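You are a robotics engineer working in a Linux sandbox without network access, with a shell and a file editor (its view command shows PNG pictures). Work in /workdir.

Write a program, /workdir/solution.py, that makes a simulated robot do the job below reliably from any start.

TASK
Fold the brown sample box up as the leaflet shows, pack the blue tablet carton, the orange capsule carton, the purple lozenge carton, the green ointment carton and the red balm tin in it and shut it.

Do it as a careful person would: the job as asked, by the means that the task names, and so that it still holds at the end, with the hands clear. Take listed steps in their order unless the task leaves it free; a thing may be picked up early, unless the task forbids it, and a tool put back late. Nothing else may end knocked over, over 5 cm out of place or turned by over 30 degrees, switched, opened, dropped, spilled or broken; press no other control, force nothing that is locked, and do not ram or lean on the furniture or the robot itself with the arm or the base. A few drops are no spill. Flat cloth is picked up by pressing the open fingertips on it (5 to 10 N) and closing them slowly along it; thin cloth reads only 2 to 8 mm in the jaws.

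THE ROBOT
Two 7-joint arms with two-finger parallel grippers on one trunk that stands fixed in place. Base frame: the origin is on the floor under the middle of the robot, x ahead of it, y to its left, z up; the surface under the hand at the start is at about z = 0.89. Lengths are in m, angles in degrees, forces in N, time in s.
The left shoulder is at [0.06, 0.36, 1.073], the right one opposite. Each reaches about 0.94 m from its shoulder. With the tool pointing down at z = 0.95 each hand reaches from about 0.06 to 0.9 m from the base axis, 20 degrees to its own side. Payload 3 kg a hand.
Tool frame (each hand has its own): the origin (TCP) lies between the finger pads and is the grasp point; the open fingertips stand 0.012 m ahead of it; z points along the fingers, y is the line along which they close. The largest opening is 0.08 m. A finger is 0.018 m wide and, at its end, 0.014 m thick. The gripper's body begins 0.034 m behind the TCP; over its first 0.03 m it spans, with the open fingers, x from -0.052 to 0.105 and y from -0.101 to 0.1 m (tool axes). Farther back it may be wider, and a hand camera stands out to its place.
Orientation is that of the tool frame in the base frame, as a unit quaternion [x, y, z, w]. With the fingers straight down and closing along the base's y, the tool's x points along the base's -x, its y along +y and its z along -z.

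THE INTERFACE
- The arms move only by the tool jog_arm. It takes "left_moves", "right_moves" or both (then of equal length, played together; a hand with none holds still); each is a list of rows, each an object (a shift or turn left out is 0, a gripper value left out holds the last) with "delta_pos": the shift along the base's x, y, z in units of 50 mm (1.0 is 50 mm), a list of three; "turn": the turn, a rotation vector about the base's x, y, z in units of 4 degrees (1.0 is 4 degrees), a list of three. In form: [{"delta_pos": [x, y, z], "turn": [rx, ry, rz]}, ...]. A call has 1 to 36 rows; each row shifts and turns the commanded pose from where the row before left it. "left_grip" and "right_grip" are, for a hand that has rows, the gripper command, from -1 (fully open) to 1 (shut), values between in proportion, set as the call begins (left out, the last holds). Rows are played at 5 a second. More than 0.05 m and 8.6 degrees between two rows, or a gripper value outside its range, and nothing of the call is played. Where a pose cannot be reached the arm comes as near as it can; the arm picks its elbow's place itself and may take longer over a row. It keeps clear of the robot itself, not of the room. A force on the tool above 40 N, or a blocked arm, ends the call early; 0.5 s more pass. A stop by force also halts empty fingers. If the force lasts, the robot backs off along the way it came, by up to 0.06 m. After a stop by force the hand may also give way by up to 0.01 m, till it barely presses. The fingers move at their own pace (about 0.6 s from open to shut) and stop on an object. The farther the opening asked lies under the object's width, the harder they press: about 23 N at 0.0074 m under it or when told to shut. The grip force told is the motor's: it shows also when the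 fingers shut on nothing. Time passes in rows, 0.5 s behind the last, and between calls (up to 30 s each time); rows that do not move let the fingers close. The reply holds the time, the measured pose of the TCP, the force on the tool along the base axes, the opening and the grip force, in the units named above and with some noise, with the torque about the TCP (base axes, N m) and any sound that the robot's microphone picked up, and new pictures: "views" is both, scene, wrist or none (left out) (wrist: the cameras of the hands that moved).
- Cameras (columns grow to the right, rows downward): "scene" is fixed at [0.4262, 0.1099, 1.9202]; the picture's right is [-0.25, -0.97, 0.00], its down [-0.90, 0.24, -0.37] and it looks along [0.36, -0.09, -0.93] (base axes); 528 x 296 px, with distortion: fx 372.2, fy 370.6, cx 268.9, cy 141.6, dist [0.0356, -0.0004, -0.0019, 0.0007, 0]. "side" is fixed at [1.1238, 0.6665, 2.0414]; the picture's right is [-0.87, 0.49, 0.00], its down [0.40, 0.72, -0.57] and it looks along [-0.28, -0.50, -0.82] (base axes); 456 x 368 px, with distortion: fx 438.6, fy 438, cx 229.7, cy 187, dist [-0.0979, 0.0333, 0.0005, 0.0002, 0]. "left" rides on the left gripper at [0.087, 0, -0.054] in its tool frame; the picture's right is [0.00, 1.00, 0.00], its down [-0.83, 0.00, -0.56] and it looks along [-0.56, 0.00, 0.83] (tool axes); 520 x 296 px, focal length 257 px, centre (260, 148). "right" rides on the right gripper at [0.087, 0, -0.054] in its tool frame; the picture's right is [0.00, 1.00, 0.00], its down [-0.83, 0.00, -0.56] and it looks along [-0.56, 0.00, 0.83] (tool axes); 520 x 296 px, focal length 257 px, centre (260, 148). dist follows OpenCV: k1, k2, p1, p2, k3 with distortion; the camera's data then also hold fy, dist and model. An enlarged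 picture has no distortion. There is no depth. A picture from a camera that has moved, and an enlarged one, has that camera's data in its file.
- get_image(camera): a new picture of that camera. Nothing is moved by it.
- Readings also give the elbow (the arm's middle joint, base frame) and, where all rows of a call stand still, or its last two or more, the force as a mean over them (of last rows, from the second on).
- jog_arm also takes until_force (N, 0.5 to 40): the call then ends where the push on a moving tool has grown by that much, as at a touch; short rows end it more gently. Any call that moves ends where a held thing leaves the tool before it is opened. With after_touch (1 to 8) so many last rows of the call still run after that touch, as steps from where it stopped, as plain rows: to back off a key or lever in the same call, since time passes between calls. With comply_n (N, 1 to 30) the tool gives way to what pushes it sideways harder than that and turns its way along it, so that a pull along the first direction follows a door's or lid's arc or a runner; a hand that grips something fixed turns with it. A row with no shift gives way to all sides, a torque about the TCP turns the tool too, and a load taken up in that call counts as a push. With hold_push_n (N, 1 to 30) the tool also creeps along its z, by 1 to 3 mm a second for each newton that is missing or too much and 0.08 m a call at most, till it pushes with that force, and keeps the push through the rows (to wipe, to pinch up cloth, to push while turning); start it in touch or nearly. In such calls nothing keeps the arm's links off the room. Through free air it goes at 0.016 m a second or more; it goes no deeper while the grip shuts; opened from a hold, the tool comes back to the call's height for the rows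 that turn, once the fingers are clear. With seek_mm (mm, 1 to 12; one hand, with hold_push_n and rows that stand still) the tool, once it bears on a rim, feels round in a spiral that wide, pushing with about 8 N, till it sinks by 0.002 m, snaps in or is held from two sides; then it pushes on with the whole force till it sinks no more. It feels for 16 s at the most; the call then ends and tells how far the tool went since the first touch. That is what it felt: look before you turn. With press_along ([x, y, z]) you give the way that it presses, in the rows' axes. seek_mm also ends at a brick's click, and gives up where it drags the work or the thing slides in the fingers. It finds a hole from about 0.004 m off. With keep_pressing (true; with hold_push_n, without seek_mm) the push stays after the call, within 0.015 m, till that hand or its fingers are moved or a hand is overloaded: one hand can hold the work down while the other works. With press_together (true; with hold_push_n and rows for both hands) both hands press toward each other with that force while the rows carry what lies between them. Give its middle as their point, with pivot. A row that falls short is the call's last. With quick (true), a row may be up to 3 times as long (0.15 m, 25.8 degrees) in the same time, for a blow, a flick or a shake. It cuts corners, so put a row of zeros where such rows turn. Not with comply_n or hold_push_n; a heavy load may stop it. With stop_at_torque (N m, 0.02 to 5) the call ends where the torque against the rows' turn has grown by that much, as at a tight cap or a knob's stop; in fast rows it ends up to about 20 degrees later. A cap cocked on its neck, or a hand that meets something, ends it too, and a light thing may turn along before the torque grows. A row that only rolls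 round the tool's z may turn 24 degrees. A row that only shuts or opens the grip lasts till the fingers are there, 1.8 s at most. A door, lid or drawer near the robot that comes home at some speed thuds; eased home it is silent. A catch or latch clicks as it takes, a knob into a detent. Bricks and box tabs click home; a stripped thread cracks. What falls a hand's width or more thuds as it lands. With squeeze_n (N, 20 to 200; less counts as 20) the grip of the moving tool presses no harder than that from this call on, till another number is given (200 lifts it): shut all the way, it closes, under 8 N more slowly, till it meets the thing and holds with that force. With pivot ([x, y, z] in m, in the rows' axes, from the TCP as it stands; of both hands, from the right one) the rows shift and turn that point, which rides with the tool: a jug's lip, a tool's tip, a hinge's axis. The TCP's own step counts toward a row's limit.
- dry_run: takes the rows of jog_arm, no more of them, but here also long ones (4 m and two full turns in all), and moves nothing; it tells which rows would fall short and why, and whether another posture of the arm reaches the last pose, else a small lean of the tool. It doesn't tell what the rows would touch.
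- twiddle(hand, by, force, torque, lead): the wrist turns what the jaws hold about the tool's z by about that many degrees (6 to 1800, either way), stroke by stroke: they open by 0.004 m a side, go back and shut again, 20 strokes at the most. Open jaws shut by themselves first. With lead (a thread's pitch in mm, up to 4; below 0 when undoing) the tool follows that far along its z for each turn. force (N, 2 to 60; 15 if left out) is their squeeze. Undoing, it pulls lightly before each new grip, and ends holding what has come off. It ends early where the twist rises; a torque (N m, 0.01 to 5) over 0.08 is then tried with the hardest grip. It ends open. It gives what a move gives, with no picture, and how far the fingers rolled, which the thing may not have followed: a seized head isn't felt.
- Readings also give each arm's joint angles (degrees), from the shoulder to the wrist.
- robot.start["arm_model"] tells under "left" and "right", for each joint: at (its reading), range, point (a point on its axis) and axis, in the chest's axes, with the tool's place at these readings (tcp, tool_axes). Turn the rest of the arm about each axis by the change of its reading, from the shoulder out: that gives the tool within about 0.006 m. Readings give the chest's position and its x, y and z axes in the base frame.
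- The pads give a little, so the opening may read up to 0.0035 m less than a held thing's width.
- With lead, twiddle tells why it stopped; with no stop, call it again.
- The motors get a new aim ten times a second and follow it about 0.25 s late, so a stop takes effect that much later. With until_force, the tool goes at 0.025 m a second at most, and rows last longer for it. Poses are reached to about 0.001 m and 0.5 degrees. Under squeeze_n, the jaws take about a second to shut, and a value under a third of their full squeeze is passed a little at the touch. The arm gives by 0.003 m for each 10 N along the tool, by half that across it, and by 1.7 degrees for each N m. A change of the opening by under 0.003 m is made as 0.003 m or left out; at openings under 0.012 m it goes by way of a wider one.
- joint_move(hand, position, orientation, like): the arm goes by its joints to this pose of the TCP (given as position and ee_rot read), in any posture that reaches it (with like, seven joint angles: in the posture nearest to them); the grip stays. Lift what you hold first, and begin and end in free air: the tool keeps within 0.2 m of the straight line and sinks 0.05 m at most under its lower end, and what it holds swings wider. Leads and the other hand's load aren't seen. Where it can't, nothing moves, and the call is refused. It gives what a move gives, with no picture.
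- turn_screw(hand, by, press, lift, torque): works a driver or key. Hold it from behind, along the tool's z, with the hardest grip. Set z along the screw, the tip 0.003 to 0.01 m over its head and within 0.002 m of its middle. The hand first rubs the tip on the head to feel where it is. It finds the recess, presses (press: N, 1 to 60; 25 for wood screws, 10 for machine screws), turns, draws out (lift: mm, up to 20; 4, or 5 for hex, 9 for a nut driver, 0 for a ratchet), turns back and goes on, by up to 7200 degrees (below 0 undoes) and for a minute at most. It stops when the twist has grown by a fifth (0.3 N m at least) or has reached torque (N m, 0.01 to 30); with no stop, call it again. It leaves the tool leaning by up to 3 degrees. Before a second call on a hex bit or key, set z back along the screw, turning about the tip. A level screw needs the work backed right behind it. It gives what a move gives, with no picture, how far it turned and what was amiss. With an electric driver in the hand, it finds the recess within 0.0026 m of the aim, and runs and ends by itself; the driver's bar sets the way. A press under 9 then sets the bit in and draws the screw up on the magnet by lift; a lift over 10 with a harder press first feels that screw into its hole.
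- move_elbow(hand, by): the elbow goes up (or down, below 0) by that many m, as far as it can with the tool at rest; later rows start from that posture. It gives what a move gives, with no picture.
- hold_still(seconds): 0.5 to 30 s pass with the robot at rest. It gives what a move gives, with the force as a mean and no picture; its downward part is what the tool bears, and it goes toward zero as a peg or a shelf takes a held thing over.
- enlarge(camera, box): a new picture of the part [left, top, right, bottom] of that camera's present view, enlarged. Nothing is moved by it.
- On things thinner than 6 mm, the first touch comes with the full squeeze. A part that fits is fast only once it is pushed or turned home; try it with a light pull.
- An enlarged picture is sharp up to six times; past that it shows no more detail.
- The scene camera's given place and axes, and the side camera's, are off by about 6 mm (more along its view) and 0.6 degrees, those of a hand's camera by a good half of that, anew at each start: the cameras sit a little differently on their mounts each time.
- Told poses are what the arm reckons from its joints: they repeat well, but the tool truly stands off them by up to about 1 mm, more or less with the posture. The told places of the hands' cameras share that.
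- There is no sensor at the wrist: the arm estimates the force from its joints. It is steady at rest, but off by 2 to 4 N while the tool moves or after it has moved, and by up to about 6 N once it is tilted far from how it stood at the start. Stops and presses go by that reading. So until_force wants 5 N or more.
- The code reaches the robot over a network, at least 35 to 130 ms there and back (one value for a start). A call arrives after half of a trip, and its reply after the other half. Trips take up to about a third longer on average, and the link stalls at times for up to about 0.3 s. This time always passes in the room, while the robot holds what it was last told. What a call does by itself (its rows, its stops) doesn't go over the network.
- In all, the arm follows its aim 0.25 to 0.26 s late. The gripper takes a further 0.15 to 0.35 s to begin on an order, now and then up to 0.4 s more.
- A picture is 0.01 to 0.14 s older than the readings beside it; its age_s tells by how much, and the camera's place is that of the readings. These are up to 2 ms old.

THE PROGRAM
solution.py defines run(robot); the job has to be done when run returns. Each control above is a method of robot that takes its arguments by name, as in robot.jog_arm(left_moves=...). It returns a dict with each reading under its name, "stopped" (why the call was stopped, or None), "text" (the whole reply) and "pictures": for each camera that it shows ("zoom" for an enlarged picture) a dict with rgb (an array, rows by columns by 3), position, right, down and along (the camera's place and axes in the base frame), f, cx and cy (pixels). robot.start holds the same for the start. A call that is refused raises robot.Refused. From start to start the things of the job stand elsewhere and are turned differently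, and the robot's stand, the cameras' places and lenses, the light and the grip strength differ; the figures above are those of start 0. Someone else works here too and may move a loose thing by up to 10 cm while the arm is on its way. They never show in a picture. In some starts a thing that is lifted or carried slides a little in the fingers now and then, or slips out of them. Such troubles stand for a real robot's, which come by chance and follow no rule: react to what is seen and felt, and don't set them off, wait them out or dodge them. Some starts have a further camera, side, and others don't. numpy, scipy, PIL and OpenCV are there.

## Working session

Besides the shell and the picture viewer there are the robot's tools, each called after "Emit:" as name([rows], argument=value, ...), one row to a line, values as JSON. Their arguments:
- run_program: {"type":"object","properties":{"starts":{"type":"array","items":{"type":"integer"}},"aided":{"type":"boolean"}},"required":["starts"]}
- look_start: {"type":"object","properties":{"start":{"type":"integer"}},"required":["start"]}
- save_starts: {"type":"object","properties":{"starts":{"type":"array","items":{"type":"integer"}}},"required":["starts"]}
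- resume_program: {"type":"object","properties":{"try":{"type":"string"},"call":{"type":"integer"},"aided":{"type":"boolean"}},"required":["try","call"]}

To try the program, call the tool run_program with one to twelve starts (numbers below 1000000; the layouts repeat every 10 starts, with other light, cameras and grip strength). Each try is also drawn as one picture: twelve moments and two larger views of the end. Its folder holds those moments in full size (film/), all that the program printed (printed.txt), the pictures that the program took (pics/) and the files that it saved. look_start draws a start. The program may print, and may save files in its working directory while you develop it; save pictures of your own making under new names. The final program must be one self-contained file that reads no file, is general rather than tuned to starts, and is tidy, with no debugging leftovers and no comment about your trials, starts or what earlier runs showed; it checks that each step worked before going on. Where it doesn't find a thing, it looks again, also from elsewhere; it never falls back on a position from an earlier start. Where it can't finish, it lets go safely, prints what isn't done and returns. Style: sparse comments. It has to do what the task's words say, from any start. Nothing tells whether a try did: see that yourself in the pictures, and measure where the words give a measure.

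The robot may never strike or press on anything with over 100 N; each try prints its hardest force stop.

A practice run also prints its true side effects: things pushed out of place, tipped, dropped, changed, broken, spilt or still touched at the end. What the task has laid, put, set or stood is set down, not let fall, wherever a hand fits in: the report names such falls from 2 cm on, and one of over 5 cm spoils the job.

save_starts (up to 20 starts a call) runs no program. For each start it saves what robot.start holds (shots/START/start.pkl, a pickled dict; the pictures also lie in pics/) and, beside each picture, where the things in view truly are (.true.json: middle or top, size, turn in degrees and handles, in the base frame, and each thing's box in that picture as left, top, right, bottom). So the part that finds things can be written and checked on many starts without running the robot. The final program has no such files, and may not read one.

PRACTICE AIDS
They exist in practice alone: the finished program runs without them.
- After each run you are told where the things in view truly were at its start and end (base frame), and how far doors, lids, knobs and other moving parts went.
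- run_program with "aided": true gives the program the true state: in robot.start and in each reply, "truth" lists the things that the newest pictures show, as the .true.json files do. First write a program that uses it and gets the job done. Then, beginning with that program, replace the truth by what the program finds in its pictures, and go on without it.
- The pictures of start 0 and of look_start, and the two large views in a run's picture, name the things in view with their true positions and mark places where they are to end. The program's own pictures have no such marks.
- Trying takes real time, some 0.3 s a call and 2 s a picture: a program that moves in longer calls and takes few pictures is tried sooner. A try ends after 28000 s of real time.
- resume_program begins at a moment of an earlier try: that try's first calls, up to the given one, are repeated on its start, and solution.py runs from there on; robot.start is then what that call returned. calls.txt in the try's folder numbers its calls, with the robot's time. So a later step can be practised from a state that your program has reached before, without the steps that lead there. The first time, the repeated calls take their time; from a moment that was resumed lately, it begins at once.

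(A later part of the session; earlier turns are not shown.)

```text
truly, at the end (base frame, m): brown sample box middle [0.64, 0.038, 0.891], turned 0.0 degrees; blue tablet carton middle [0.574, 0.066, 0.902], turned -89.0 degrees; brown sample box inside top [0.64, 0.039, 0.893], turned 0.0 degrees; orange capsule carton middle [0.621, 0.068, 0.902], turned -90.0 degrees; purple lozenge carton middle [0.693, 0.031, 0.902], turned 177.0 degrees; green ointment carton middle [0.69, 0.44, 0.9], turned -180.0 degrees; red balm tin middle [0.749, -0.305, 0.903], turned -80.0 degrees; brown sample box lid flap middle [0.638, 0.263, 1.017], turned to 53.1 degrees (shut 90.0, open 0.0); brown sample box wall top middle [0.641, -0.033, 0.939], turned to 87.2 degrees (shut 90.0, open 0.0); brown sample box lid middle [0.639, 0.208, 0.956], turned to 6.0 degrees (shut 90.0, open 0.0); brown sample box left lid wing middle [0.547, 0.199, 0.973], turned to 91.1 degrees (shut 90.0, open 0.0); brown sample box right lid wing middle [0.731, 0.2, 0.973], turned to 90.0 degrees (shut 90.0, open 0.0); brown sample box front wall middle [0.641, -0.037, 0.915], turned to 89.4 degrees (shut 90.0, open 0.0); brown sample box inner wall middle [0.64, -0.029, 0.916], turned to 92.0 degrees (shut 90.0, open 0.0); brown sample box left front ear middle [0.573, -0.034, 0.916], turned to 89.6 degrees (shut 90.0, open 0.0); brown sample box right front ear middle [0.708, -0.033, 0.916], turned to 89.6 degrees (shut 90.0, open 0.0)
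truly, parts that move: brown sample box lid turns from 90 (shut) to 0 (open) degrees: -0 at the start, -0.2 to 23.6 on the way, 6 at the end; brown sample box left front ear turns from 90 (shut) to 0 (open) degrees: -0 at the start, -8.5 to 143.3 on the way, 89.6 at the end; brown sample box lid flap turns from 90 (shut) to 0 (open) degrees: 0 at the start, 0 to 92 on the way, 53.1 at the end; brown sample box back wall turns from 90 (shut) to 0 (open) degrees: -0 at the start, -0.7 to 90.2 on the way, 30.5 at the end; brown sample box right lid wing turns from 90 (shut) to 0 (open) degrees: 0 at the start, 0 to 151.2 on the way, 90 at the end; brown sample box left lid wing turns from 90 (shut) to 0 (open) degrees: 0 at the start, 0 to 153.2 on the way, 91.1 at the end; brown sample box right back ear turns from 90 (shut) to 0 (open) degrees: 0 at the start, -6.8 to 143.3 on the way, 85.1 at the end; brown sample box inner wall turns from 90 (shut) to 0 (open) degrees: -0 at the start, -0 to 103.2 on the way, 92 at the end
Trying again: stopped in row 1 (left hand): the held thing left the tool; the commanded pose is now the measured one
Trying again: stopped in row 2 (left hand): the force on the tool passed its limit at 40 N (the readings are from after the stop); the commanded pose is now the measured one
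Trying again: forced
Trying again: forced
Trying again: the purple lozenge carton is not between the fingers
Trying again: the purple lozenge carton is not between the fingers
Trying again: the purple lozenge carton is not between the fingers
Trying again: the purple lozenge carton is not between the fingers
Trying again: the purple lozenge carton is not between the fingers
Trying again: the purple lozenge carton is not between the fingers
Stopped: the purple lozenge carton is not in the box. Not done: packing, shutting the lid.

start 73: the program ran to its end; ended at 1455 s after 670 calls; force stops 1, the hardest at 40 N; side effects: none; picture: runs/054_start73/film.png
truly, at the start (base frame, m): brown sample box middle [0.645, -0.008, 0.891], turned -19.0 degrees; blue tablet carton middle [0.614, -0.298, 0.903], turned -106.0 degrees; brown sample box inside top [0.646, -0.006, 0.893], turned -19.0 degrees; orange capsule carton middle [0.686, -0.318, 0.903], turned -106.0 degrees; purple lozenge carton middle [0.925, 0.254, 0.903], turned -158.0 degrees; green ointment carton middle [0.957, 0.175, 0.904], turned -158.0 degrees; red balm tin middle [0.758, -0.338, 0.903], turned -106.0 degrees; brown sample box left back ear middle [0.563, 0.123, 0.891], turned to 0.0 degrees (shut 90.0, open 0.0); brown sample box left side middle [0.531, 0.031, 0.891], turned to 0.0 degrees (shut 90.0, open 0.0); brown sample box left lid wing middle [0.603, 0.211, 0.891], turned to 0.0 degrees (shut 90.0, open 0.0); brown sample box back wall middle [0.677, 0.085, 0.891], turned to -0.0 degrees (shut 90.0, open 0.0); steel sample tray middle [0.686, -0.318, 0.896], turned -106.0 degrees; brown sample box lid middle [0.706, 0.172, 0.891], turned to -0.0 degrees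 (shut 90.0, open 0.0); brown sample box left front ear middle [0.499, -0.064, 0.891], turned to -0.0 degrees (shut 90.0, open 0.0); brown sample box inner wall middle [0.597, -0.151, 0.891], turned to -0.0 degrees (shut 90.0, open 0.0); brown sample box wall top middle [0.605, -0.126, 0.891], turned to -0.0 degrees (shut 90.0, open 0.0)
truly, at the end (base frame, m): brown sample box middle [0.691, 0.294, 0.891], turned 15.0 degrees; blue tablet carton middle [0.623, 0.305, 0.902], turned -75.0 degrees; brown sample box inside top [0.691, 0.295, 0.893], turned 15.0 degrees; orange capsule carton middle [0.667, 0.317, 0.902], turned -76.0 degrees; purple lozenge carton middle [0.725, 0.349, 0.902], turned -165.0 degrees; green ointment carton middle [0.689, 0.451, 0.9], turned -172.0 degrees; red balm tin middle [0.758, -0.338, 0.903], turned -106.0 degrees; brown sample box lid flap middle [0.629, 0.533, 0.987], turned to 49.9 degrees (shut 90.0, open 0.0); brown sample box wall top middle [0.709, 0.225, 0.939], turned to 87.0 degrees (shut 90.0, open 0.0); brown sample box lid middle [0.646, 0.467, 0.94], turned to -1.0 degrees (shut 90.0, open 0.0); brown sample box right lid wing middle [0.735, 0.486, 0.958], turned to 92.5 degrees (shut 90.0, open 0.0); brown sample box left lid wing middle [0.559, 0.44, 0.958], turned to 92.3 degrees (shut 90.0, open 0.0); brown sample box front wall middle [0.71, 0.222, 0.915], turned to 89.4 degrees (shut 90.0, open 0.0); brown sample box inner wall middle [0.708, 0.229, 0.916], turned to 92.1 degrees (shut 90.0, open 0.0); brown sample box left front ear middle [0.644, 0.208, 0.916], turned to 89.6 degrees (shut 90.0, open 0.0); brown sample box right front ear middle [0.775, 0.242, 0.916], turned to 89.6 degrees (shut 90.0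, open 0.0)
truly, parts that move: brown sample box left back ear turns from 90 (shut) to 0 (open) degrees: 0 at the start, -7.6 to 143.2 on the way, 84.7 at the end; brown sample box left side turns from 90 (shut) to 0 (open) degrees: 0 at the start, 0 to 139.7 on the way, 89 at the end; brown sample box left lid wing turns from 90 (shut) to 0 (open) degrees: 0 at the start, 0 to 155 on the way, 92.3 at the end; brown sample box back wall turns from 90 (shut) to 0 (open) degrees: -0 at the start, -1.3 to 89.8 on the way, 25.4 at the end; brown sample box lid turns from 90 (shut) to 0 (open) degrees: -0 at the start, -5.5 to 24.8 on the way, -1 at the end; brown sample box left front ear turns from 90 (shut) to 0 (open) degrees: -0 at the start, -7.3 to 144.3 on the way, 89.6 at the end; brown sample box inner wall turns from 90 (shut) to 0 (open) degrees: -0 at the start, -0 to 108.8 on the way, 92.1 at the end; brown sample box wall top turns from 90 (shut) to 0 (open) degrees: -0 at the start, -0.4 to 97.8 on the way, 87 at the end
Trying again: stopped in row 1 (left hand): the force on the tool passed its limit at 40 N (the readings are from after the stop); the commanded pose is now the measured one
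Trying again: the orange capsule carton is not between the fingers
Trying again: forced
Trying again: the box is not where it was
Trying again: the arm does not reach that far
Trying again: the arm does not reach that far
Trying again: the arm does not reach that far
Trying again: the arm does not reach that far
Stopped: it did not work in 4 tries. Not done: packing, shutting the lid.

start 74: the program ran to its end; ended at 1619 s after 702 calls; force stops 1, the hardest at 40 N; side effects: none; picture: runs/054_start74/film.png
truly, at the start (base frame, m): brown sample box middle [0.714, -0.026, 0.891], turned 11.0 degrees; blue tablet carton middle [0.614, -0.344, 0.903], turned -86.0 degrees; brown sample box inside top [0.714, -0.025, 0.893], turned 11.0 degrees; orange capsule carton middle [0.689, -0.34, 0.903], turned -86.0 degrees; purple lozenge carton middle [0.937, 0.291, 0.903], turned -156.0 degrees; green ointment carton middle [0.971, 0.213, 0.904], turned -156.0 degrees; red balm tin middle [0.764, -0.335, 0.903], turned -86.0 degrees; brown sample box left lid wing middle [0.57, 0.143, 0.891], turned to 0.0 degrees (shut 90.0, open 0.0); brown sample box lid flap middle [0.662, 0.247, 0.891], turned to 0.0 degrees (shut 90.0, open 0.0); brown sample box lid middle [0.679, 0.161, 0.891], turned to -0.0 degrees (shut 90.0, open 0.0); brown sample box left front ear middle [0.614, -0.147, 0.891], turned to -0.0 degrees (shut 90.0, open 0.0); brown sample box left back ear middle [0.578, 0.047, 0.891], turned to 0.0 degrees (shut 90.0, open 0.0); steel sample tray middle [0.689, -0.34, 0.896], turned -86.0 degrees; brown sample box back wall middle [0.696, 0.07, 0.891], turned to -0.0 degrees (shut 90.0, open 0.0); brown sample box inner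 wall middle [0.742, -0.175, 0.891], turned to -0.0 degrees (shut 90.0, open 0.0); brown sample box left side middle [0.596, -0.049, 0.891], turned to 0.0 degrees (shut 90.0, open 0.0)
truly, at the end (base frame, m): brown sample box middle [0.62, 0.038, 0.891], turned -1.0 degrees; blue tablet carton middle [0.556, 0.067, 0.902], turned -91.0 degrees; brown sample box inside top [0.62, 0.04, 0.893], turned -1.0 degrees; orange capsule carton middle [0.6, 0.068, 0.902], turned -92.0 degrees; purple lozenge carton middle [0.667, 0.084, 0.902], turned -1.0 degrees; green ointment carton middle [0.59, 0.003, 0.903], turned 180.0 degrees; red balm tin middle [0.667, 0.032, 0.902], turned -88.0 degrees; brown sample box wall top middle [0.619, -0.033, 0.939], turned to 89.2 degrees (shut 90.0, open 0.0); brown sample box front wall middle [0.619, -0.036, 0.915], turned to 89.4 degrees (shut 90.0, open 0.0); brown sample box lid flap middle [0.619, -0.025, 0.92], turned to 87.0 degrees (shut 90.0, open 0.0); brown sample box inner wall middle [0.619, -0.029, 0.916], turned to 89.9 degrees (shut 90.0, open 0.0); brown sample box left front ear middle [0.551, -0.032, 0.915], turned to 89.6 degrees (shut 90.0, open 0.0); brown sample box right front ear middle [0.686, -0.034, 0.915], turned to 89.6 degrees (shut 90.0, open 0.0); brown sample box lid middle [0.62, 0.045, 0.939], turned to 92.5 degrees (shut 90.0, open 0.0); brown sample box left lid wing middle [0.528, 0.044, 0.921], turned to 91.2 degrees (shut 90.0, open 0.0); brown sample box right lid wing middle [0.712, 0.041, 0.921], turned to 90.3 degrees (shut 90.0, open 0.0)
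truly, parts that move: brown sample box left lid wing turns from 90 (shut) to 0 (open) degrees: 0 at the start, 0 to 154.2 on the way, 91.2 at the end; brown sample box lid flap turns from 90 (shut) to 0 (open) degrees: 0 at the start, 0 to 116 on the way, 87 at the end; brown sample box lid turns from 90 (shut) to 0 (open) degrees: -0 at the start, -0.2 to 92.5 on the way, 92.5 at the end; brown sample box left front ear turns from 90 (shut) to 0 (open) degrees: -0 at the start, -9.7 to 144.1 on the way, 89.6 at the end; brown sample box left back ear turns from 90 (shut) to 0 (open) degrees: 0 at the start, -10 to 143 on the way, 89.4 at the end; brown sample box back wall turns from 90 (shut) to 0 (open) degrees: -0 at the start, -1.2 to 90.6 on the way, 87.3 at the end; brown sample box inner wall turns from 90 (shut) to 0 (open) degrees: -0 at the start, -0 to 107.9 on the way, 89.9 at the end; brown sample box left side turns from 90 (shut) to 0 (open) degrees: 0 at the start, 0 to 140.8 on the way, 89.2 at the end
Trying again: the green ointment carton is not between the fingers
Trying again: stopped in row 4 (right hand): the force on the tool passed its limit at 40 N (the readings are from after the stop); the commanded pose is now the measured one
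Trying again: forced
Trying again: forced
The box is folded, packed and shut.

start 75: the program ran to its end; ended at 1485 s after 669 calls; force stops 0; side effects: none; picture: runs/054_start75/film.png
truly, at the start (base frame, m): brown sample box middle [0.671, -0.022, 0.891], turned 12.0 degrees; blue tablet carton middle [0.62, -0.293, 0.903], turned -108.0 degrees; brown sample box inside top [0.67, -0.02, 0.893], turned 12.0 degrees; orange capsule carton middle [0.691, -0.316, 0.903], turned -108.0 degrees; purple lozenge carton middle [0.917, 0.295, 0.903], turned -171.0 degrees; green ointment carton middle [0.93, 0.211, 0.904], turned -171.0 degrees; red balm tin middle [0.763, -0.339, 0.903], turned -108.0 degrees; brown sample box lid flap middle [0.615, 0.251, 0.891], turned to 0.0 degrees (shut 90.0, open 0.0); brown sample box lid middle [0.633, 0.164, 0.891], turned to -0.0 degrees (shut 90.0, open 0.0); brown sample box left lid wing middle [0.524, 0.145, 0.891], turned to 0.0 degrees (shut 90.0, open 0.0); brown sample box right lid wing middle [0.74, 0.189, 0.891], turned to 0.0 degrees (shut 90.0, open 0.0); brown sample box back wall middle [0.651, 0.074, 0.891], turned to -0.0 degrees (shut 90.0, open 0.0); brown sample box left back ear middle [0.534, 0.049, 0.891], turned to 0.0 degrees (shut 90.0, open 0.0); brown sample box right back ear middle [0.769, 0.097, 0.891], turned to 0.0 degrees (shut 90.0, open 0.0); brown sample box left front ear middle [0.573, -0.144, 0.891], turned to -0.0 degrees (shut 90.0, open 0.0); steel sample tray middle [0.691, -0.316, 0.896], turned -108.0 degrees
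truly, at the end (base frame, m): brown sample box middle [0.622, 0.039, 0.891], turned 0.0 degrees; blue tablet carton middle [0.557, 0.069, 0.902], turned -91.0 degrees; brown sample box inside top [0.622, 0.04, 0.893], turned 0.0 degrees; orange capsule carton middle [0.603, 0.074, 0.902], turned -90.0 degrees; purple lozenge carton middle [0.668, 0.087, 0.902], turned 179.0 degrees; green ointment carton middle [0.592, 0.011, 0.903], turned 176.0 degrees; red balm tin middle [0.667, 0.042, 0.902], turned -107.0 degrees; brown sample box wall top middle [0.622, -0.032, 0.939], turned to 88.2 degrees (shut 90.0, open 0.0); brown sample box front wall middle [0.622, -0.036, 0.915], turned to 89.4 degrees (shut 90.0, open 0.0); brown sample box lid flap middle [0.622, -0.024, 0.919], turned to 87.0 degrees (shut 90.0, open 0.0); brown sample box inner wall middle [0.622, -0.028, 0.916], turned to 91.0 degrees (shut 90.0, open 0.0); brown sample box right front ear middle [0.689, -0.032, 0.915], turned to 89.6 degrees (shut 90.0, open 0.0); brown sample box left front ear middle [0.554, -0.032, 0.915], turned to 89.6 degrees (shut 90.0, open 0.0); brown sample box lid middle [0.622, 0.046, 0.938], turned to 92.7 degrees (shut 90.0, open 0.0); steel sample tray middle [0.691, -0.316, 0.896], turned -108.0 degrees; brown sample box right lid wing middle [0.713, 0.042, 0.92], turned to 92.9 degrees (shut 90.0, open 0.0)
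truly, parts that move: brown sample box lid flap turns from 90 (shut) to 0 (open) degrees: 0 at the start, 0 to 118 on the way, 87 at the end; brown sample box lid turns from 90 (shut) to 0 (open) degrees: -0 at the start, -0.2 to 92.7 on the way, 92.7 at the end; brown sample box left lid wing turns from 90 (shut) to 0 (open) degrees: 0 at the start, 0 to 155.7 on the way, 92.3 at the end; brown sample box right lid wing turns from 90 (shut) to 0 (open) degrees: 0 at the start, 0 to 156.6 on the way, 92.9 at the end; brown sample box back wall turns from 90 (shut) to 0 (open) degrees: -0 at the start, -1 to 90.5 on the way, 87.7 at the end; brown sample box left back ear turns from 90 (shut) to 0 (open) degrees: 0 at the start, -6.9 to 143 on the way, 89.4 at the end; brown sample box right back ear turns from 90 (shut) to 0 (open) degrees: 0 at the start, -8 to 142.5 on the way, 89.4 at the end; brown sample box left front ear turns from 90 (shut) to 0 (open) degrees: -0 at the start, -6.7 to 144.5 on the way, 89.6 at the end
Trying again: forced
Trying again: forced
Trying again: forced
Trying again: FORCED abort of the lid
The box is folded, packed and shut.

start 76: the program ran to its end; ended at 1767 s after 807 calls; force stops 0; side effects: none; picture: runs/054_start76/film.png
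truly, at the start (base frame, m): brown sample box middle [0.678, 0.004, 0.891], turned 18.0 degrees; blue tablet carton middle [0.608, -0.305, 0.903], turned -108.0 degrees; brown sample box inside top [0.678, 0.006, 0.893], turned 18.0 degrees; orange capsule carton middle [0.679, -0.329, 0.903], turned -108.0 degrees; purple lozenge carton middle [0.937, 0.244, 0.903], turned 171.0 degrees; green ointment carton middle [0.924, 0.16, 0.904], turned 171.0 degrees; red balm tin middle [0.75, -0.353, 0.903], turned -108.0 degrees; steel sample tray middle [0.679, -0.329, 0.896], turned -108.0 degrees; brown sample box lid middle [0.621, 0.186, 0.891], turned to -0.0 degrees (shut 90.0, open 0.0); brown sample box lid flap middle [0.595, 0.27, 0.891], turned to 0.0 degrees (shut 90.0, open 0.0); brown sample box left lid wing middle [0.515, 0.155, 0.891], turned to 0.0 degrees (shut 90.0, open 0.0); brown sample box left front ear middle [0.594, -0.127, 0.891], turned to -0.0 degrees (shut 90.0, open 0.0); brown sample box back wall middle [0.649, 0.098, 0.891], turned to -0.0 degrees (shut 90.0, open 0.0); brown sample box right lid wing middle [0.725, 0.222, 0.891], turned to 0.0 degrees (shut 90.0, open 0.0); brown sample box left back ear middle [0.535, 0.061, 0.891], turned to 0.0 degrees (shut 90.0, open 0.0); brown sample box right back ear middle [0.764, 0.133, 0.891], turned to 0.0 degrees (shut 90.0, open 0.0)
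truly, at the end (base frame, m): brown sample box middle [0.624, 0.003, 0.891], turned 0.0 degrees; blue tablet carton middle [0.557, 0.028, 0.902], turned -96.0 degrees; brown sample box inside top [0.624, 0.005, 0.893], turned 0.0 degrees; orange capsule carton middle [0.604, 0.04, 0.902], turned -91.0 degrees; purple lozenge carton middle [0.669, 0.04, 0.902], turned -180.0 degrees; green ointment carton middle [0.593, -0.025, 0.903], turned -178.0 degrees; red balm tin middle [0.67, -0.002, 0.902], turned 124.0 degrees; brown sample box wall top middle [0.623, -0.068, 0.938], turned to 93.6 degrees (shut 90.0, open 0.0); brown sample box lid flap middle [0.624, 0.061, 1.079], turned to -5.1 degrees (shut 90.0, open 0.0); brown sample box front wall middle [0.623, -0.071, 0.915], turned to 89.4 degrees (shut 90.0, open 0.0); brown sample box inner wall middle [0.623, -0.064, 0.915], turned to 85.5 degrees (shut 90.0, open 0.0); brown sample box left front ear middle [0.556, -0.067, 0.914], turned to 89.6 degrees (shut 90.0, open 0.0); brown sample box right front ear middle [0.69, -0.068, 0.914], turned to 89.6 degrees (shut 90.0, open 0.0); brown sample box lid middle [0.624, 0.085, 0.995], turned to 55.2 degrees (shut 90.0, open 0.0); brown sample box left lid wing middle [0.532, 0.068, 0.992], turned to 89.7 degrees (shut 90.0, open 0.0); brown sample box right lid wing middle [0.716, 0.067, 0.992], turned to 91.6 degrees (shut 90.0, open 0.0)
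truly, parts that move: brown sample box lid turns from 90 (shut) to 0 (open) degrees: -0 at the start, -0.2 to 90.8 on the way, 55.2 at the end; brown sample box lid flap turns from 90 (shut) to 0 (open) degrees: 0 at the start, -22.7 to 93.9 on the way, -5.1 at the end; brown sample box left lid wing turns from 90 (shut) to 0 (open) degrees: 0 at the start, 0 to 154.1 on the way, 89.7 at the end; brown sample box left front ear turns from 90 (shut) to 0 (open) degrees: -0 at the start, -8.1 to 143.5 on the way, 89.6 at the end; brown sample box back wall turns from 90 (shut) to 0 (open) degrees: -0 at the start, -0.4 to 90.5 on the way, 86.2 at the end; brown sample box right lid wing turns from 90 (shut) to 0 (open) degrees: 0 at the start, 0 to 154.5 on the way, 91.6 at the end; brown sample box left back ear turns from 90 (shut) to 0 (open) degrees: 0 at the start, -8.4 to 143.7 on the way, 89.4 at the end; brown sample box right back ear turns from 90 (shut) to 0 (open) degrees: 0 at the start, -6.5 to 143 on the way, 89.4 at the end
Trying again: the green ointment carton is not between the fingers
Trying again: forced
Trying again: forced
Stopped: it did not work in 4 tries. Not done: shutting the lid.

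start 77: the program ran to its end; ended at 1892 s after 821 calls; force stops 0; side effects: none; picture: runs/054_start77/film.png
truly, at the start (base frame, m): brown sample box middle [0.67, -0.039, 0.891], turned -13.0 degrees; blue tablet carton middle [0.643, -0.346, 0.903], turned -79.0 degrees; brown sample box inside top [0.671, -0.038, 0.893], turned -13.0 degrees; orange capsule carton middle [0.716, -0.332, 0.903], turned -79.0 degrees; purple lozenge carton middle [0.979, 0.236, 0.903], turned 159.0 degrees; green ointment carton middle [0.948, 0.157, 0.904], turned 159.0 degrees; red balm tin middle [0.79, -0.318, 0.903], turned -79.0 degrees; steel sample tray middle [0.716, -0.332, 0.896], turned -79.0 degrees; brown sample box inner wall middle [0.636, -0.186, 0.891], turned to -0.0 degrees (shut 90.0, open 0.0); brown sample box wall top middle [0.642, -0.161, 0.891], turned to -0.0 degrees (shut 90.0, open 0.0); brown sample box left front ear middle [0.531, -0.109, 0.891], turned to -0.0 degrees (shut 90.0, open 0.0); brown sample box front wall middle [0.648, -0.135, 0.891], turned to -0.0 degrees (shut 90.0, open 0.0); brown sample box right front ear middle [0.764, -0.164, 0.891], turned to -0.0 degrees (shut 90.0, open 0.0); brown sample box left side middle [0.554, -0.012, 0.891], turned to 0.0 degrees (shut 90.0, open 0.0)
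truly, at the end (base frame, m): brown sample box middle [0.621, 0.038, 0.891], turned 0.0 degrees; blue tablet carton middle [0.558, 0.068, 0.902], turned -90.0 degrees; brown sample box inside top [0.621, 0.04, 0.893], turned 0.0 degrees; orange capsule carton middle [0.601, 0.07, 0.902], turned 90.0 degrees; purple lozenge carton middle [0.664, 0.086, 0.902], turned -179.0 degrees; green ointment carton middle [0.591, 0.001, 0.903], turned -178.0 degrees; red balm tin middle [0.667, 0.032, 0.902], turned -79.0 degrees; brown sample box wall top middle [0.621, -0.033, 0.939], turned to 88.2 degrees (shut 90.0, open 0.0); brown sample box front wall middle [0.621, -0.036, 0.915], turned to 89.4 degrees (shut 90.0, open 0.0); brown sample box lid flap middle [0.621, -0.025, 0.92], turned to 87.3 degrees (shut 90.0, open 0.0); brown sample box inner wall middle [0.621, -0.029, 0.916], turned to 90.9 degrees (shut 90.0, open 0.0); brown sample box left front ear middle [0.554, -0.033, 0.915], turned to 89.6 degrees (shut 90.0, open 0.0); brown sample box right front ear middle [0.689, -0.033, 0.915], turned to 89.6 degrees (shut 90.0, open 0.0); brown sample box lid middle [0.621, 0.045, 0.939], turned to 92.2 degrees (shut 90.0, open 0.0); brown sample box left lid wing middle [0.529, 0.042, 0.921], turned to 90.8 degrees (shut 90.0, open 0.0); brown sample box right lid wing middle [0.713, 0.042, 0.921], turned to 91.9 degrees (shut 90.0, open 0.0)
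truly, parts that move: brown sample box inner wall turns from 90 (shut) to 0 (open) degrees: -0 at the start, -0 to 108.6 on the way, 90.9 at the end; brown sample box wall top turns from 90 (shut) to 0 (open) degrees: -0 at the start, -0.3 to 97.5 on the way, 88.2 at the end; brown sample box left front ear turns from 90 (shut) to 0 (open) degrees: -0 at the start, -7.1 to 144.6 on the way, 89.6 at the end; brown sample box front wall turns from 90 (shut) to 0 (open) degrees: -0 at the start, -0.2 to 90.5 on the way, 89.4 at the end; brown sample box right front ear turns from 90 (shut) to 0 (open) degrees: -0 at the start, -3.9 to 143.5 on the way, 89.6 at the end; brown sample box left side turns from 90 (shut) to 0 (open) degrees: 0 at the start, 0 to 139.5 on the way, 89.5 at the end; brown sample box lid flap turns from 90 (shut) to 0 (open) degrees: 0 at the start, 0 to 116.3 on the way, 87.3 at the end; brown sample box left lid wing turns from 90 (shut) to 0 (open) degrees: 0 at the start, 0 to 153.9 on the way, 90.8 at the end
Trying again: forced
Trying again: forced
Trying again: forced
Trying again: forced
Trying again: the green ointment carton is not between the fingers
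Trying again: the green ointment carton is not between the fingers
Trying again: the green ointment carton is not between the fingers
Trying again: the green ointment carton is not between the fingers
Trying again: FORCED abort of the lid
The box is folded, packed and shut.

start 78: the program ran to its end; ended at 1716 s after 776 calls; force stops 0; side effects: none; picture: runs/054_start78/film.png
truly, at the start (base frame, m): brown sample box middle [0.654, -0.016, 0.891], turned 1.0 degrees; blue tablet carton middle [0.626, -0.308, 0.903], turned -94.0 degrees; brown sample box inside top [0.654, -0.014, 0.893], turned 1.0 degrees; orange capsule carton middle [0.701, -0.312, 0.903], turned -94.0 degrees; purple lozenge carton middle [0.971, 0.203, 0.903], turned 171.0 degrees; green ointment carton middle [0.957, 0.119, 0.904], turned 171.0 degrees; red balm tin middle [0.776, -0.317, 0.903], turned -94.0 degrees; brown sample box left back ear middle [0.531, 0.078, 0.891], turned to 0.0 degrees (shut 90.0, open 0.0); brown sample box left lid wing middle [0.539, 0.175, 0.891], turned to 0.0 degrees (shut 90.0, open 0.0); brown sample box left side middle [0.534, -0.019, 0.891], turned to 0.0 degrees (shut 90.0, open 0.0); steel sample tray middle [0.701, -0.312, 0.896], turned -94.0 degrees; brown sample box back wall middle [0.651, 0.082, 0.891], turned to -0.0 degrees (shut 90.0, open 0.0); brown sample box lid middle [0.649, 0.174, 0.891], turned to -0.0 degrees (shut 90.0, open 0.0); brown sample box inner wall middle [0.657, -0.167, 0.891], turned to -0.0 degrees (shut 90.0, open 0.0); brown sample box left front ear middle [0.536, -0.119, 0.891], turned to -0.0 degrees (shut 90.0, open 0.0); brown sample box wall top middle [0.657, -0.14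, 0.891], turned to -0.0 degrees (shut 90.0, open 0.0)
truly, at the end (base frame, m): brown sample box middle [0.621, 0.04, 0.891], turned 0.0 degrees; brown sample box inside top [0.621, 0.041, 0.893], turned 0.0 degrees; orange capsule carton middle [0.602, 0.074, 0.902], turned -90.0 degrees; purple lozenge carton middle [0.664, 0.086, 0.902], turned 179.0 degrees; green ointment carton middle [0.591, 0.016, 0.903], turned -179.0 degrees; red balm tin middle [0.665, 0.041, 0.902], turned 130.0 degrees; brown sample box wall top middle [0.621, -0.032, 0.939], turned to 87.2 degrees (shut 90.0, open 0.0); brown sample box front wall middle [0.62, -0.035, 0.915], turned to 89.4 degrees (shut 90.0, open 0.0); brown sample box inner wall middle [0.621, -0.028, 0.916], turned to 91.9 degrees (shut 90.0, open 0.0); brown sample box lid flap middle [0.621, -0.023, 0.918], turned to 86.6 degrees (shut 90.0, open 0.0); brown sample box left front ear middle [0.553, -0.031, 0.915], turned to 89.6 degrees (shut 90.0, open 0.0); brown sample box right front ear middle [0.688, -0.032, 0.915], turned to 89.6 degrees (shut 90.0, open 0.0); brown sample box lid middle [0.621, 0.047, 0.938], turned to 93.0 degrees (shut 90.0, open 0.0); steel sample tray middle [0.701, -0.312, 0.896], turned -94.0 degrees; brown sample box left lid wing middle [0.529, 0.044, 0.92], turned to 91.4 degrees (shut 90.0, open 0.0); brown sample box right lid wing middle [0.713, 0.043, 0.92], turned to 91.1 degrees (shut 90.0, open 0.0)
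truly, parts that move: brown sample box left back ear turns from 90 (shut) to 0 (open) degrees: 0 at the start, -6.5 to 142.1 on the way, 89.4 at the end; brown sample box left lid wing turns from 90 (shut) to 0 (open) degrees: 0 at the start, 0 to 154.6 on the way, 91.4 at the end; brown sample box left side turns from 90 (shut) to 0 (open) degrees: 0 at the start, 0 to 138.8 on the way, 89.1 at the end; brown sample box back wall turns from 90 (shut) to 0 (open) degrees: -0 at the start, -0.4 to 90.5 on the way, 87.3 at the end; brown sample box lid turns from 90 (shut) to 0 (open) degrees: -0 at the start, -0.2 to 93 on the way, 93 at the end; brown sample box inner wall turns from 90 (shut) to 0 (open) degrees: -0 at the start, -0 to 108.9 on the way, 91.9 at the end; brown sample box left front ear turns from 90 (shut) to 0 (open) degrees: -0 at the start, -6.3 to 143.9 on the way, 89.6 at the end; brown sample box wall top turns from 90 (shut) to 0 (open) degrees: -0 at the start, -0.3 to 97.9 on the way, 87.2 at the end
Trying again: forced
Trying again: forced
Trying again: forced
Trying again: forced
Trying again: the red balm tin is not between the fingers
Trying again: FORCED abort of the lid
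The box is folded, packed and shut.

start 79: the program ran to its end; ended at 1635 s after 767 calls; force stops 0; side effects: none; picture: runs/054_start79/film.png
truly, at the start (base frame, m): brown sample box middle [0.676, 0.005, 0.891], turned 7.0 degrees; blue tablet carton middle [0.674, -0.301, 0.903], turned -89.0 degrees; brown sample box inside top [0.676, 0.007, 0.893], turned 7.0 degrees; orange capsule carton middle [0.749, -0.3, 0.903], turned -89.0 degrees; purple lozenge carton middle [0.95, 0.219, 0.903], turned -179.0 degrees; green ointment carton middle [0.951, 0.134, 0.904], turned -179.0 degrees; red balm tin middle [0.824, -0.299, 0.903], turned -89.0 degrees; brown sample box left lid wing middle [0.544, 0.184, 0.891], turned to 0.0 degrees (shut 90.0, open 0.0); brown sample box left front ear middle [0.569, -0.108, 0.891], turned to -0.0 degrees (shut 90.0, open 0.0); brown sample box lid flap middle [0.643, 0.282, 0.891], turned to 0.0 degrees (shut 90.0, open 0.0); brown sample box lid middle [0.654, 0.194, 0.891], turned to -0.0 degrees (shut 90.0, open 0.0); brown sample box inner wall middle [0.694, -0.145, 0.891], turned to -0.0 degrees (shut 90.0, open 0.0); brown sample box left back ear middle [0.546, 0.087, 0.891], turned to 0.0 degrees (shut 90.0, open 0.0); brown sample box wall top middle [0.691, -0.118, 0.891], turned to -0.0 degrees (shut 90.0, open 0.0); steel sample tray middle [0.749, -0.3, 0.896], turned -89.0 degrees; brown sample box back wall middle [0.665, 0.102, 0.891], turned to -0.0 degrees (shut 90.0, open 0.0)
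truly, at the end (base frame, m): brown sample box middle [0.624, 0.028, 0.891], turned -1.0 degrees; blue tablet carton middle [0.56, 0.057, 0.902], turned -95.0 degrees; brown sample box inside top [0.624, 0.029, 0.893], turned -1.0 degrees; orange capsule carton middle [0.607, 0.063, 0.902], turned -92.0 degrees; purple lozenge carton middle [0.67, 0.071, 0.902], turned 179.0 degrees; green ointment carton middle [0.594, -0.004, 0.903], turned 180.0 degrees; red balm tin middle [0.669, 0.028, 0.902], turned -93.0 degrees; brown sample box wall top middle [0.623, -0.043, 0.939], turned to 88.9 degrees (shut 90.0, open 0.0); brown sample box front wall middle [0.623, -0.047, 0.915], turned to 89.4 degrees (shut 90.0, open 0.0); brown sample box inner wall middle [0.623, -0.04, 0.916], turned to 90.2 degrees (shut 90.0, open 0.0); brown sample box left front ear middle [0.555, -0.042, 0.915], turned to 89.6 degrees (shut 90.0, open 0.0); brown sample box right front ear middle [0.69, -0.045, 0.915], turned to 89.6 degrees (shut 90.0, open 0.0); brown sample box lid flap middle [0.625, 0.084, 1.079], turned to -5.0 degrees (shut 90.0, open 0.0); brown sample box lid middle [0.626, 0.109, 0.994], turned to 55.6 degrees (shut 90.0, open 0.0); steel sample tray middle [0.749, -0.3, 0.896], turned -89.0 degrees; brown sample box left side middle [0.527, 0.029, 0.915], turned to 89.1 degrees (shut 90.0, open 0.0)
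truly, parts that move: brown sample box left lid wing turns from 90 (shut) to 0 (open) degrees: 0 at the start, 0 to 154.2 on the way, 90.2 at the end; brown sample box left front ear turns from 90 (shut) to 0 (open) degrees: -0 at the start, -9.5 to 143.4 on the way, 89.6 at the end; brown sample box lid flap turns from 90 (shut) to 0 (open) degrees: 0 at the start, -28.8 to 92.6 on the way, -5 at the end; brown sample box lid turns from 90 (shut) to 0 (open) degrees: -0 at the start, -0.2 to 91.2 on the way, 55.6 at the end; brown sample box inner wall turns from 90 (shut) to 0 (open) degrees: -0 at the start, -0 to 108.8 on the way, 90.2 at the end; brown sample box left back ear turns from 90 (shut) to 0 (open) degrees: 0 at the start, -9.8 to 143.7 on the way, 89.5 at the end; brown sample box wall top turns from 90 (shut) to 0 (open) degrees: -0 at the start, -0.3 to 98 on the way, 88.9 at the end; brown sample box back wall turns from 90 (shut) to 0 (open) degrees: -0 at the start, -0.3 to 90.6 on the way, 88.6 at the end
Trying again: forced
Trying again: the green ointment carton is not between the fingers
Trying again: the green ointment carton is not between the fingers
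Stopped: it did not work in 4 tries. Not done: shutting the lid.
```

```bash
cd /workdir; cat > dev/lidlog.sh <<'E'
#!/bin/bash
n=$(grep -n "FORCED lid back\|tuck_lid_in" /workdir/runs/$1/log.txt | head -1 | cut -d: -f1)
tail -n +$((n-4)) /workdir/runs/$1/log.txt | sed -E 's/np.float64//g; s/array//g; s/<[a-z_]+:[0-9]+//; s/\[ +/[/g; s/  +/ /g; s/ (blu|ora|pur|gre|red)\[[^]]*\]-?[0-9]+(T[0-9.]+)?//g; s/ (nfe|ffe|nbe|fbe|front|top|inner|ns|fs)=-?[0-9]+//g; s/\(the readings.*//; s/ J \[.*//' | grep -v "settle\|overhang" | cut -c1-150 | sed -n "${2:-1},${3:-70}p"
E
chmod +x dev/lidlog.sh; dev/lidlog.sh 054_start79 1 95
```

```text
 SIGHT orange True (([0.613, 0.06 ]), -98, 3) ('true at', ([0.1, -0. ]), 1) [-0.04, 0.08, 0.2, 0.21, 0.29, 0.04, 0.36, 0.07, 0.12, 0.04, 0.16, 0.33, 0
 SIGHT purple True (([0.677, 0.067]), -6, 3) ('true at', ([0.5, -0.4]), 0) [0.61, 0.65, 1.06, 0.8, 0.63, 0.63, 1.02, 0.8]
 SIGHT green True (([0.596, -0.005]), -4, 3) ('true at', ([0.7, -1.2]), 1) [0.94, 0.8, 1.1, 0.8, 0.98, 0.8, 1.1, 0.8]
 SIGHT red True (([0.674, 0.018]), -90, 3) ('true at', ([0.5, 0.5]), -5) [1.48, 1.23]
##### FORCED lid back
572 t=1272 approach:795 | L [-0.2 157. 109.1] F[-2 -1 -1] o69.9 g0 | R [-44.8 -69. 69.5] F[1 -1 0] o35.9 g0
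573 t=0 <genexpr>:790 PIC right lid=7 flap=53 nw=92 fw=92 BOX [0.3 -0.2] 0
574 t=0 <genexpr>:790 PIC left lid=7 flap=53 nw=92 fw=92 BOX [0.3 -0.2] 0
575 t=1274 hold_wall:1151 | R [-44. -71.1 25.4] F[1 -1 0] o35.9 g0
576 t=1275 pinch:916 | R [-44.1 -71.1 25.4] F[1 -1 0] o9.6 g23
577 t=1278 _sl:1622 | L [0.2 172. 17.3] F[-1 -1 0] o69.9 g0
578 t=1280 _w:1631 | L [0.3 172.5 17.4] F[-1 0 0] o69.9 g0 | R [-44. -71. 25.4] F[0 -1 0] o9.6 g22
579 t=1284 _sl:1624 | L [-0.5 117.6 151. ] F[-1 -1 -2] o69.9 g0
580 t=1286 release:920 | R [-44. -71.1 25.5] F[1 -1 -1] o30.4 g0
581 t=1287 release:921 | R [-44.5 -71.4 85.5] F[1 -1 0] o30.4 g0
582 t=1292 park:212 | L [0.4 312.3 224.1] F[-1 0 -1] o80.1 g0 | R [-0.6 -188.7 224. ] F[0 -3 -1] o80.1 g0
583 t=0 look:764 PIC left lid=4 flap=53 nw=92 fw=92 BOX [1.3 -0.1] -1
584 t=0 look:764 PIC right lid=4 flap=53 nw=92 fw=92 BOX [1.3 -0.1] -1
LOOK [0.6295 0.0274] -5.8 true at (([0.6, -0.4]), (-0.2)) back=11 lid=4 flap=53 nw=92 fw=93
585 t=1299 approach:795 | L [-45.5 305. 9.5] F[-1 -1 1] o0.0 g18 | R [-44.8 -70.1 69.7] F[1 -2 1] o36.1 g0
586 t=0 <genexpr>:790 PIC right lid=4 flap=53 nw=92 BOX [0.6 -0.4] -0
587 t=0 <genexpr>:790 PIC left lid=4 flap=53 nw=92 BOX [0.6 -0.4] -0
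588 t=1300 hold_wall:1151 | R [-45.1 -69.8 24.9] F[-1 -2 0] o36.1 g0
589 t=1301 pinch:916 | R [-45.3 -69.8 24.8] F[-1 -2 0] o9.4 g23
590 t=1302 push_lid_up:1177 | R [-44.4 -73. 25. ] F[1 -2 -1] o9.4 g23
591 t=1304 push_lid_up:1178 | L [-44.7 253.4 10.3] F[-2 0 0] o0.0 g18
592 t=1305 push_lid_up:1179 | L [-44.1 255.4 30.6] F[-1 -1 -1] o0.0 g18 | R [-45. -69.8 24.9] F[3 -2 0] o9.4 g23
593 t=1306 push_lid_up:1181 | R [-45.2 -70.1 24.6] F[1 -2 11] o9.4 g23
594 t=1314 push_lid_up:1182 | L [-44.8 67.6 114.5] F[-1 1 -1] o0.0 g18
595 t=1316 push_lid_up:1182 | L [-45.5 78.2 49.3] F[-3 5 1] o0.0 g18
596 t=1324 _w:1631 | L [-45.5 78.1 49.2] F[-3 4 1] o0.0 g18 | R [-45. -70.1 24.5] F[2 -3 11] o9.4 g23
597 t=1329 push_lid_up:1184 | L [-45.8 208.8 96. ] F[-1 0 0] o0.0 g18
598 t=1331 push_lid_up:1186 | L [-53. 277.3 96.9] F[-2 1 0] o0.0 g18
599 t=1332 push_lid_up:1187 | L [-116.5 355.7 219.3] F[-2 0 -1] o0.0 g18
600 t=1334 push_lid_up:1188 | R [-45. -70.3 24.4] F[2 -2 0] o9.4 g23
601 t=1335 push_lid_up:1190 | R [-45.1 -70.7 24.6] F[2 -2 0] o9.4 g23
602 t=1336 release:920 | R [-45.1 -70.8 24.5] F[1 -2 0] o30.4 g0
603 t=1337 release:921 | R [-45. -70.9 84.8] F[1 -1 -1] o30.4 g0
604 t=1343 park:212 | L [0.2 312.7 223.2] F[-1 1 -1] o80.1 g0 | R [0.2 -188. 223.6] F[0 -5 -2] o79.6 g0
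605 t=0 look:764 PIC left lid=8 flap=53 nw=92 fw=92 BOX [1. 0.] 0
606 t=0 look:764 PIC right lid=8 flap=53 nw=92 fw=92 BOX [1. 0.] 0
LOOK [0.62 0.0417] -0.5 true at (([1. , -1.6]), (0.5)) back=41 lid=14 flap=47 nw=91 fw=94
607 t=1348 approach:795 | L [-0.2 252.6 87.8] F[-2 1 0] o72.0 g0 | R [-0.1 -113. 82.1] F[0 -4 -1] o49.7 g0
608 t=0 <genexpr>:790 PIC right lid=8 flap=53 nw=92 fw=92 BOX [1. -1.6] 1
609 t=0 <genexpr>:790 PIC left lid=8 flap=53 nw=92 fw=92 BOX [1. -1.6] 1
610 t=1350 tuck_lid_in:1253 | R [0.5 -67. 77.3] F[-1 -5 -2] o49.7 g0
611 t=1350 press:892 | R [0.8 -66.8 64.3] F[0 -4 -1] o49.7 g0
612 t=1352 press:894 | R [0.6 -68.2 57.6] F[0 -6 17] o49.7 g0
613 t=1352 press:896 | R [0.7 -68.2 57.6] F[0 -6 17] o49.7 g0
614 t=1360 tuck_lid_in:1255 | L [0.9 48.4 62.2] F[-1 3 2] o72.3 g1
615 t=1361 tuck_lid_in:1255 | L [1. 48.2 62.1] F[-3 4 6] o72.3 g0
616 t=1366 _w:1631 | L [1.3 47.9 62.1] F[-2 4 5] o72.3 g1 | R [-1. -68.2 49. ] F[0 -6 -2] o49.7 g0
617 t=1368 tuck_lid_in:1258 | R [0. -66.5 64. ] F[0 -6 -2] o49.7 g0
618 t=1370 tuck_lid_in:1259 | R [0.2 -105.5 96.4] F[-1 -4 -2] o49.7 g0
619 t=1372 tuck_lid_in:1260 | L [0.5 44.5 56.6] F[-1 1 3] o72.3 g1
620 t=1373 tuck_lid_in:1262 | R [-0.4 -87.6 85.8] F[0 -5 -1] o49.7 g0
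621 t=1374 tuck_lid_in:1262 | R [-0.2 -83.4 83.2] F[0 -4 -2] o49.7 g0
622 t=1376 tuck_lid_in:1262 | R [-0.2 -78.3 77.1] F[0 -4 -1] o49.7 g0
623 t=1377 tuck_lid_in:1262 | R [-0.3 -73.6 71.7] F[0 -4 -2] o49.7 g0
624 t=1378 tuck_lid_in:1262 | R [0.3 -67.8 67.9] F[0 -4 -2] o49.7 g0
625 t=1379 tuck_lid_in:1262 | R [-0.1 -63.5 65.4] F[0 -4 -2] o49.7 g0
626 t=1380 tuck_lid_in:1262 | R [-0.4 -58.9 64.3] F[-1 -4 -3] o49.7 g0
627 t=1381 tuck_lid_in:1262 | R [-0.4 -55.9 63.7] F[0 -4 -3] o49.7 g0
628 t=1382 tuck_lid_in:1263 | L [0.5 43.7 51.8] F[-1 1 3] o72.3 g1 | R [-0.2 -57.7 56.9] F[0 -3 -2] o49.7 g0
629 t=1383 tuck_lid_in:1266 | L [0.6 43.4 51.2] F[-4 1 4] o72.3 g1
630 t=1384 tuck_lid_in:1266 | L [0.8 43.2 51. ] F[-3 2 8] o72.3 g0
631 t=1385 tuck_lid_in:1266 | L [1. 42.6 50.5] F[-5 3 11] o72.5 g1
632 t=1386 tuck_lid_in:1268 | R [-0.2 -63. 56.3] F[0 -4 -3] o49.7 g0
633 t=1387 tuck_lid_in:1268 | R [-0.4 -67.8 56.9] F[1 -4 -3] o49.7 g0
634 t=1388 tuck_lid_in:1268 | R [0. -73.4 56.8] F[1 -4 -4] o49.7 g0
635 t=1390 tuck_lid_in:1269 | R [-0.2 -135.5 70.5] F[0 -3 -2] o49.7 g0
636 t=1391 tuck_lid_in:1270 | L [0.9 41.4 45.6] F[-4 3 12] o72.3 g0
637 t=1402 _w:1631 | L [1. 41.3 44.8] F[-2 2 10] o72.3 g1 | R [-0.7 -135.9 70.3] F[0 -5 -3] o49.7 g0
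638 t=1404 tuck_lid_in:1273 | L [1. 42. 46.9] F[-1 0 2] o80.1 g0
639 t=1405 let_go:912 | L [-0.1 40.9 50.5] F[-2 0 1] o79.8 g0
640 t=1406 let_go:913 | L [0.4 58.2 133.3] F[-1 0 -1] o80.1 g0
641 t=1411 park:212 | L [-0.4 312.1 222.6] F[-3 1 -1] o80.1 g0 | R [-0.3 -188.7 221.9] F[0 -4 -3] o79.6 g0
642 t=0 look:764 PIC left flap=17 nw=92 BOX [0.4 -42.7] 1
643 t=0 look:764 PIC right flap=17 nw=92 BOX [0.4 -42.7] 1
LOOK [0.6188 0.0004] -0.3 true at (([1.2, -1.4]), (0.3)) back=51 lid=47 flap=88 nw=95 fw=94
644 t=1417 approach:795 | R [-1.2 -69.8 70.8] F[1 -2 0] o38.5 g0
645 t=0 <genexpr>:790 PIC right lid=46 BOX [1.2 -1.4] 0
646 t=1418 slide:930 | R [0.3 -70.6 24.7] F[2 -1 -1] o38.5 g0
647 t=1420 pinch:916 | R [0.2 -70.9 25.5] F[3 -2 -1] o9.6 g23
648 t=1421 slide:932 | R [1.9 -30.7 25.4] F[0 -2 -1] o9.4 g23
649 t=1422 release:920 | R [0.4 -70.2 25.4] F[0 -2 -1] o30.4 g0
650 t=1423 release:921 | R [0.7 -70.5 85.2] F[2 -2 -1] o30.4 g0
651 t=1428 park:212 | L [0.5 311.7 223.7] F[-2 0 0] o80.1 g0 | R [0.7 -187.3 224.2] F[0 -4 -3] o79.6 g0
652 t=0 look:764 PIC left lid=45 flap=17 nw=92 fw=92 BOX [2. 0.] 0
653 t=0 look:764 PIC right lid=45 flap=17 nw=92 fw=92 BOX [2. 0.] 0
LOOK [0.6212 0.0422] 0.1 true at (([0.8, -2.2]), (-0.1)) back=50 lid=45 flap=88 nw=94 fw=93
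654 t=1433 approach:795 | L [-0.6 252.9 87.3] F[-3 1 0] o72.0 g0 | R [-0.9 -114.6 82.3] F[0 -4 -3] o49.7 g0
655 t=0 <genexpr>:790 PIC right back=50 lid=45 BOX [0.8 -2.2] -0
656 t=0 <genexpr>:790 PIC left back=50 lid=45 BOX [0.8 -2.2] -0
657 t=1434 tuck_lid_in:1253 | R [1.2 -65.9 77.6] F[0 -5 -3] o49.7 g0
```

```bash
cd /workdir && for s in 70 71 74 75 76 77 78 79; do echo "== $s"; dev/lidlog.sh 054_start$s 1 400 | grep "LOOK\|#####\|   !" | cut -c1-150 | sed -E 's/true at \(\(.*\)\) //'; done
```

```text
== 70
##### FORCED lid back
LOOK [0.6313 0.0191] -7.7 back=12 lid=3 flap=53 nw=93 fw=93
LOOK [0.6189 0.0423] -0.2 back=36 lid=18 flap=49 nw=93 fw=92
LOOK [0.6209 0.0414] -0.2 back=87 lid=92 flap=88 nw=93 fw=92
##### The box is folded, packed and shut.
== 71
LOOK [0.6181 0.0411] 0.5 back=41 lid=15 flap=53 nw=94 fw=93
LOOK [0.6188 -0.0046] 1.2 back=49 lid=44 flap=88 nw=95 fw=94
LOOK [0.62 0.042] 0.3 back=49 lid=41 flap=88 nw=94 fw=95
LOOK [0.6213 0.0401] 0.5 back=89 lid=92 flap=88 nw=94 fw=95
##### The box is folded, packed and shut.
== 74
LOOK [0.6183 0.04 ] -0.6 back=39 lid=16 flap=57 nw=91 fw=88
LOOK [0.6194 0.0375] -0.6 back=87 lid=93 flap=64 nw=91 fw=88
##### The box is folded, packed and shut.
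== 75
LOOK [0.6196 0.0402] -0.5 back=43 lid=8 flap=52 nw=93 fw=93
##### Trying again: FORCED abort of the lid
LOOK [0.6175 -0.0149] -0.6 back=46 lid=15 flap=52 nw=96 fw=93
LOOK [0.6218 0.0407] 0.0 back=44 lid=15 flap=53 nw=95 fw=94
LOOK [0.6226 0.0379] -0.3 back=88 lid=92 flap=88 nw=95 fw=94
##### The box is folded, packed and shut.
== 76
##### FORCED lid back
LOOK [0.6255 0.0389] -0.3 back=10 lid=6 flap=53 nw=90 fw=93
LOOK [0.6195 0.0431] -0.3 back=48 lid=4 flap=53 nw=92 fw=94
LOOK [0.6205 0.003 ] 0.3 back=50 lid=47 flap=88 nw=93 fw=93
LOOK [0.6188 0.0416] -0.1 back=50 lid=45 flap=88 nw=93 fw=94
LOOK [0.6196 0.0402] -0.4 back=50 lid=55 flap=88 nw=89 fw=91
LOOK [0.6224 0.0087] -0.4 back=50 lid=58 flap=88 nw=90 fw=93
LOOK [0.6192 0.0418] -0.1 back=51 lid=55 flap=88 nw=92 fw=93
LOOK [0.6223 0.0042] -0.6 back=50 lid=58 flap=88 nw=89 fw=91
##### Stopped: it did not work in 4 tries. Not done: shutting the lid.
== 77
LOOK [0.6198 0.0406] -0.2 back=39 lid=16 flap=49 nw=90 fw=92
##### Trying again: FORCED abort of the lid
LOOK [0.6199 0.0401] -0.2 back=49 lid=32 flap=48 nw=93 fw=94
LOOK [0.6204 0.0375] -0.1 back=88 lid=92 flap=88 nw=93 fw=94
##### The box is folded, packed and shut.
== 78
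LOOK [0.6183 0.0421] -0.1 back=43 lid=12 flap=58 nw=95 fw=90
##### Trying again: FORCED abort of the lid
LOOK [0.6193 -0.0131] 0.0 back=44 lid=12 flap=57 nw=94 fw=92
LOOK [0.6192 0.041 ] -0.3 back=41 lid=14 flap=57 nw=94 fw=91
LOOK [0.6183 -0.0096] -0.3 back=48 lid=45 flap=88 nw=96 fw=93
LOOK [0.6202 0.0414] -0.2 back=49 lid=39 flap=88 nw=94 fw=92
LOOK [0.6213 0.0395] -0.4 back=88 lid=91 flap=66 nw=94 fw=92
##### The box is folded, packed and shut.
== 79
##### FORCED lid back
LOOK [0.6295 0.0274] -5.8 back=11 lid=4 flap=53 nw=92 fw=93
LOOK [0.62 0.0417] -0.5 back=41 lid=14 flap=47 nw=91 fw=94
LOOK [0.6188 0.0004] -0.3 back=51 lid=47 flap=88 nw=95 fw=94
LOOK [0.6212 0.0422] 0.1 back=50 lid=45 flap=88 nw=94 fw=93
LOOK [0.6211 0.0405] -0.4 back=52 lid=55 flap=88 nw=93 fw=92
LOOK [0.6222 0.0338] -0.9 back=51 lid=57 flap=88 nw=91 fw=91
LOOK [0.6233 0.029 ] -1.3 back=51 lid=57 flap=88 nw=91 fw=90
##### Stopped: it did not work in 4 tries. Not done: shutting the lid.
```

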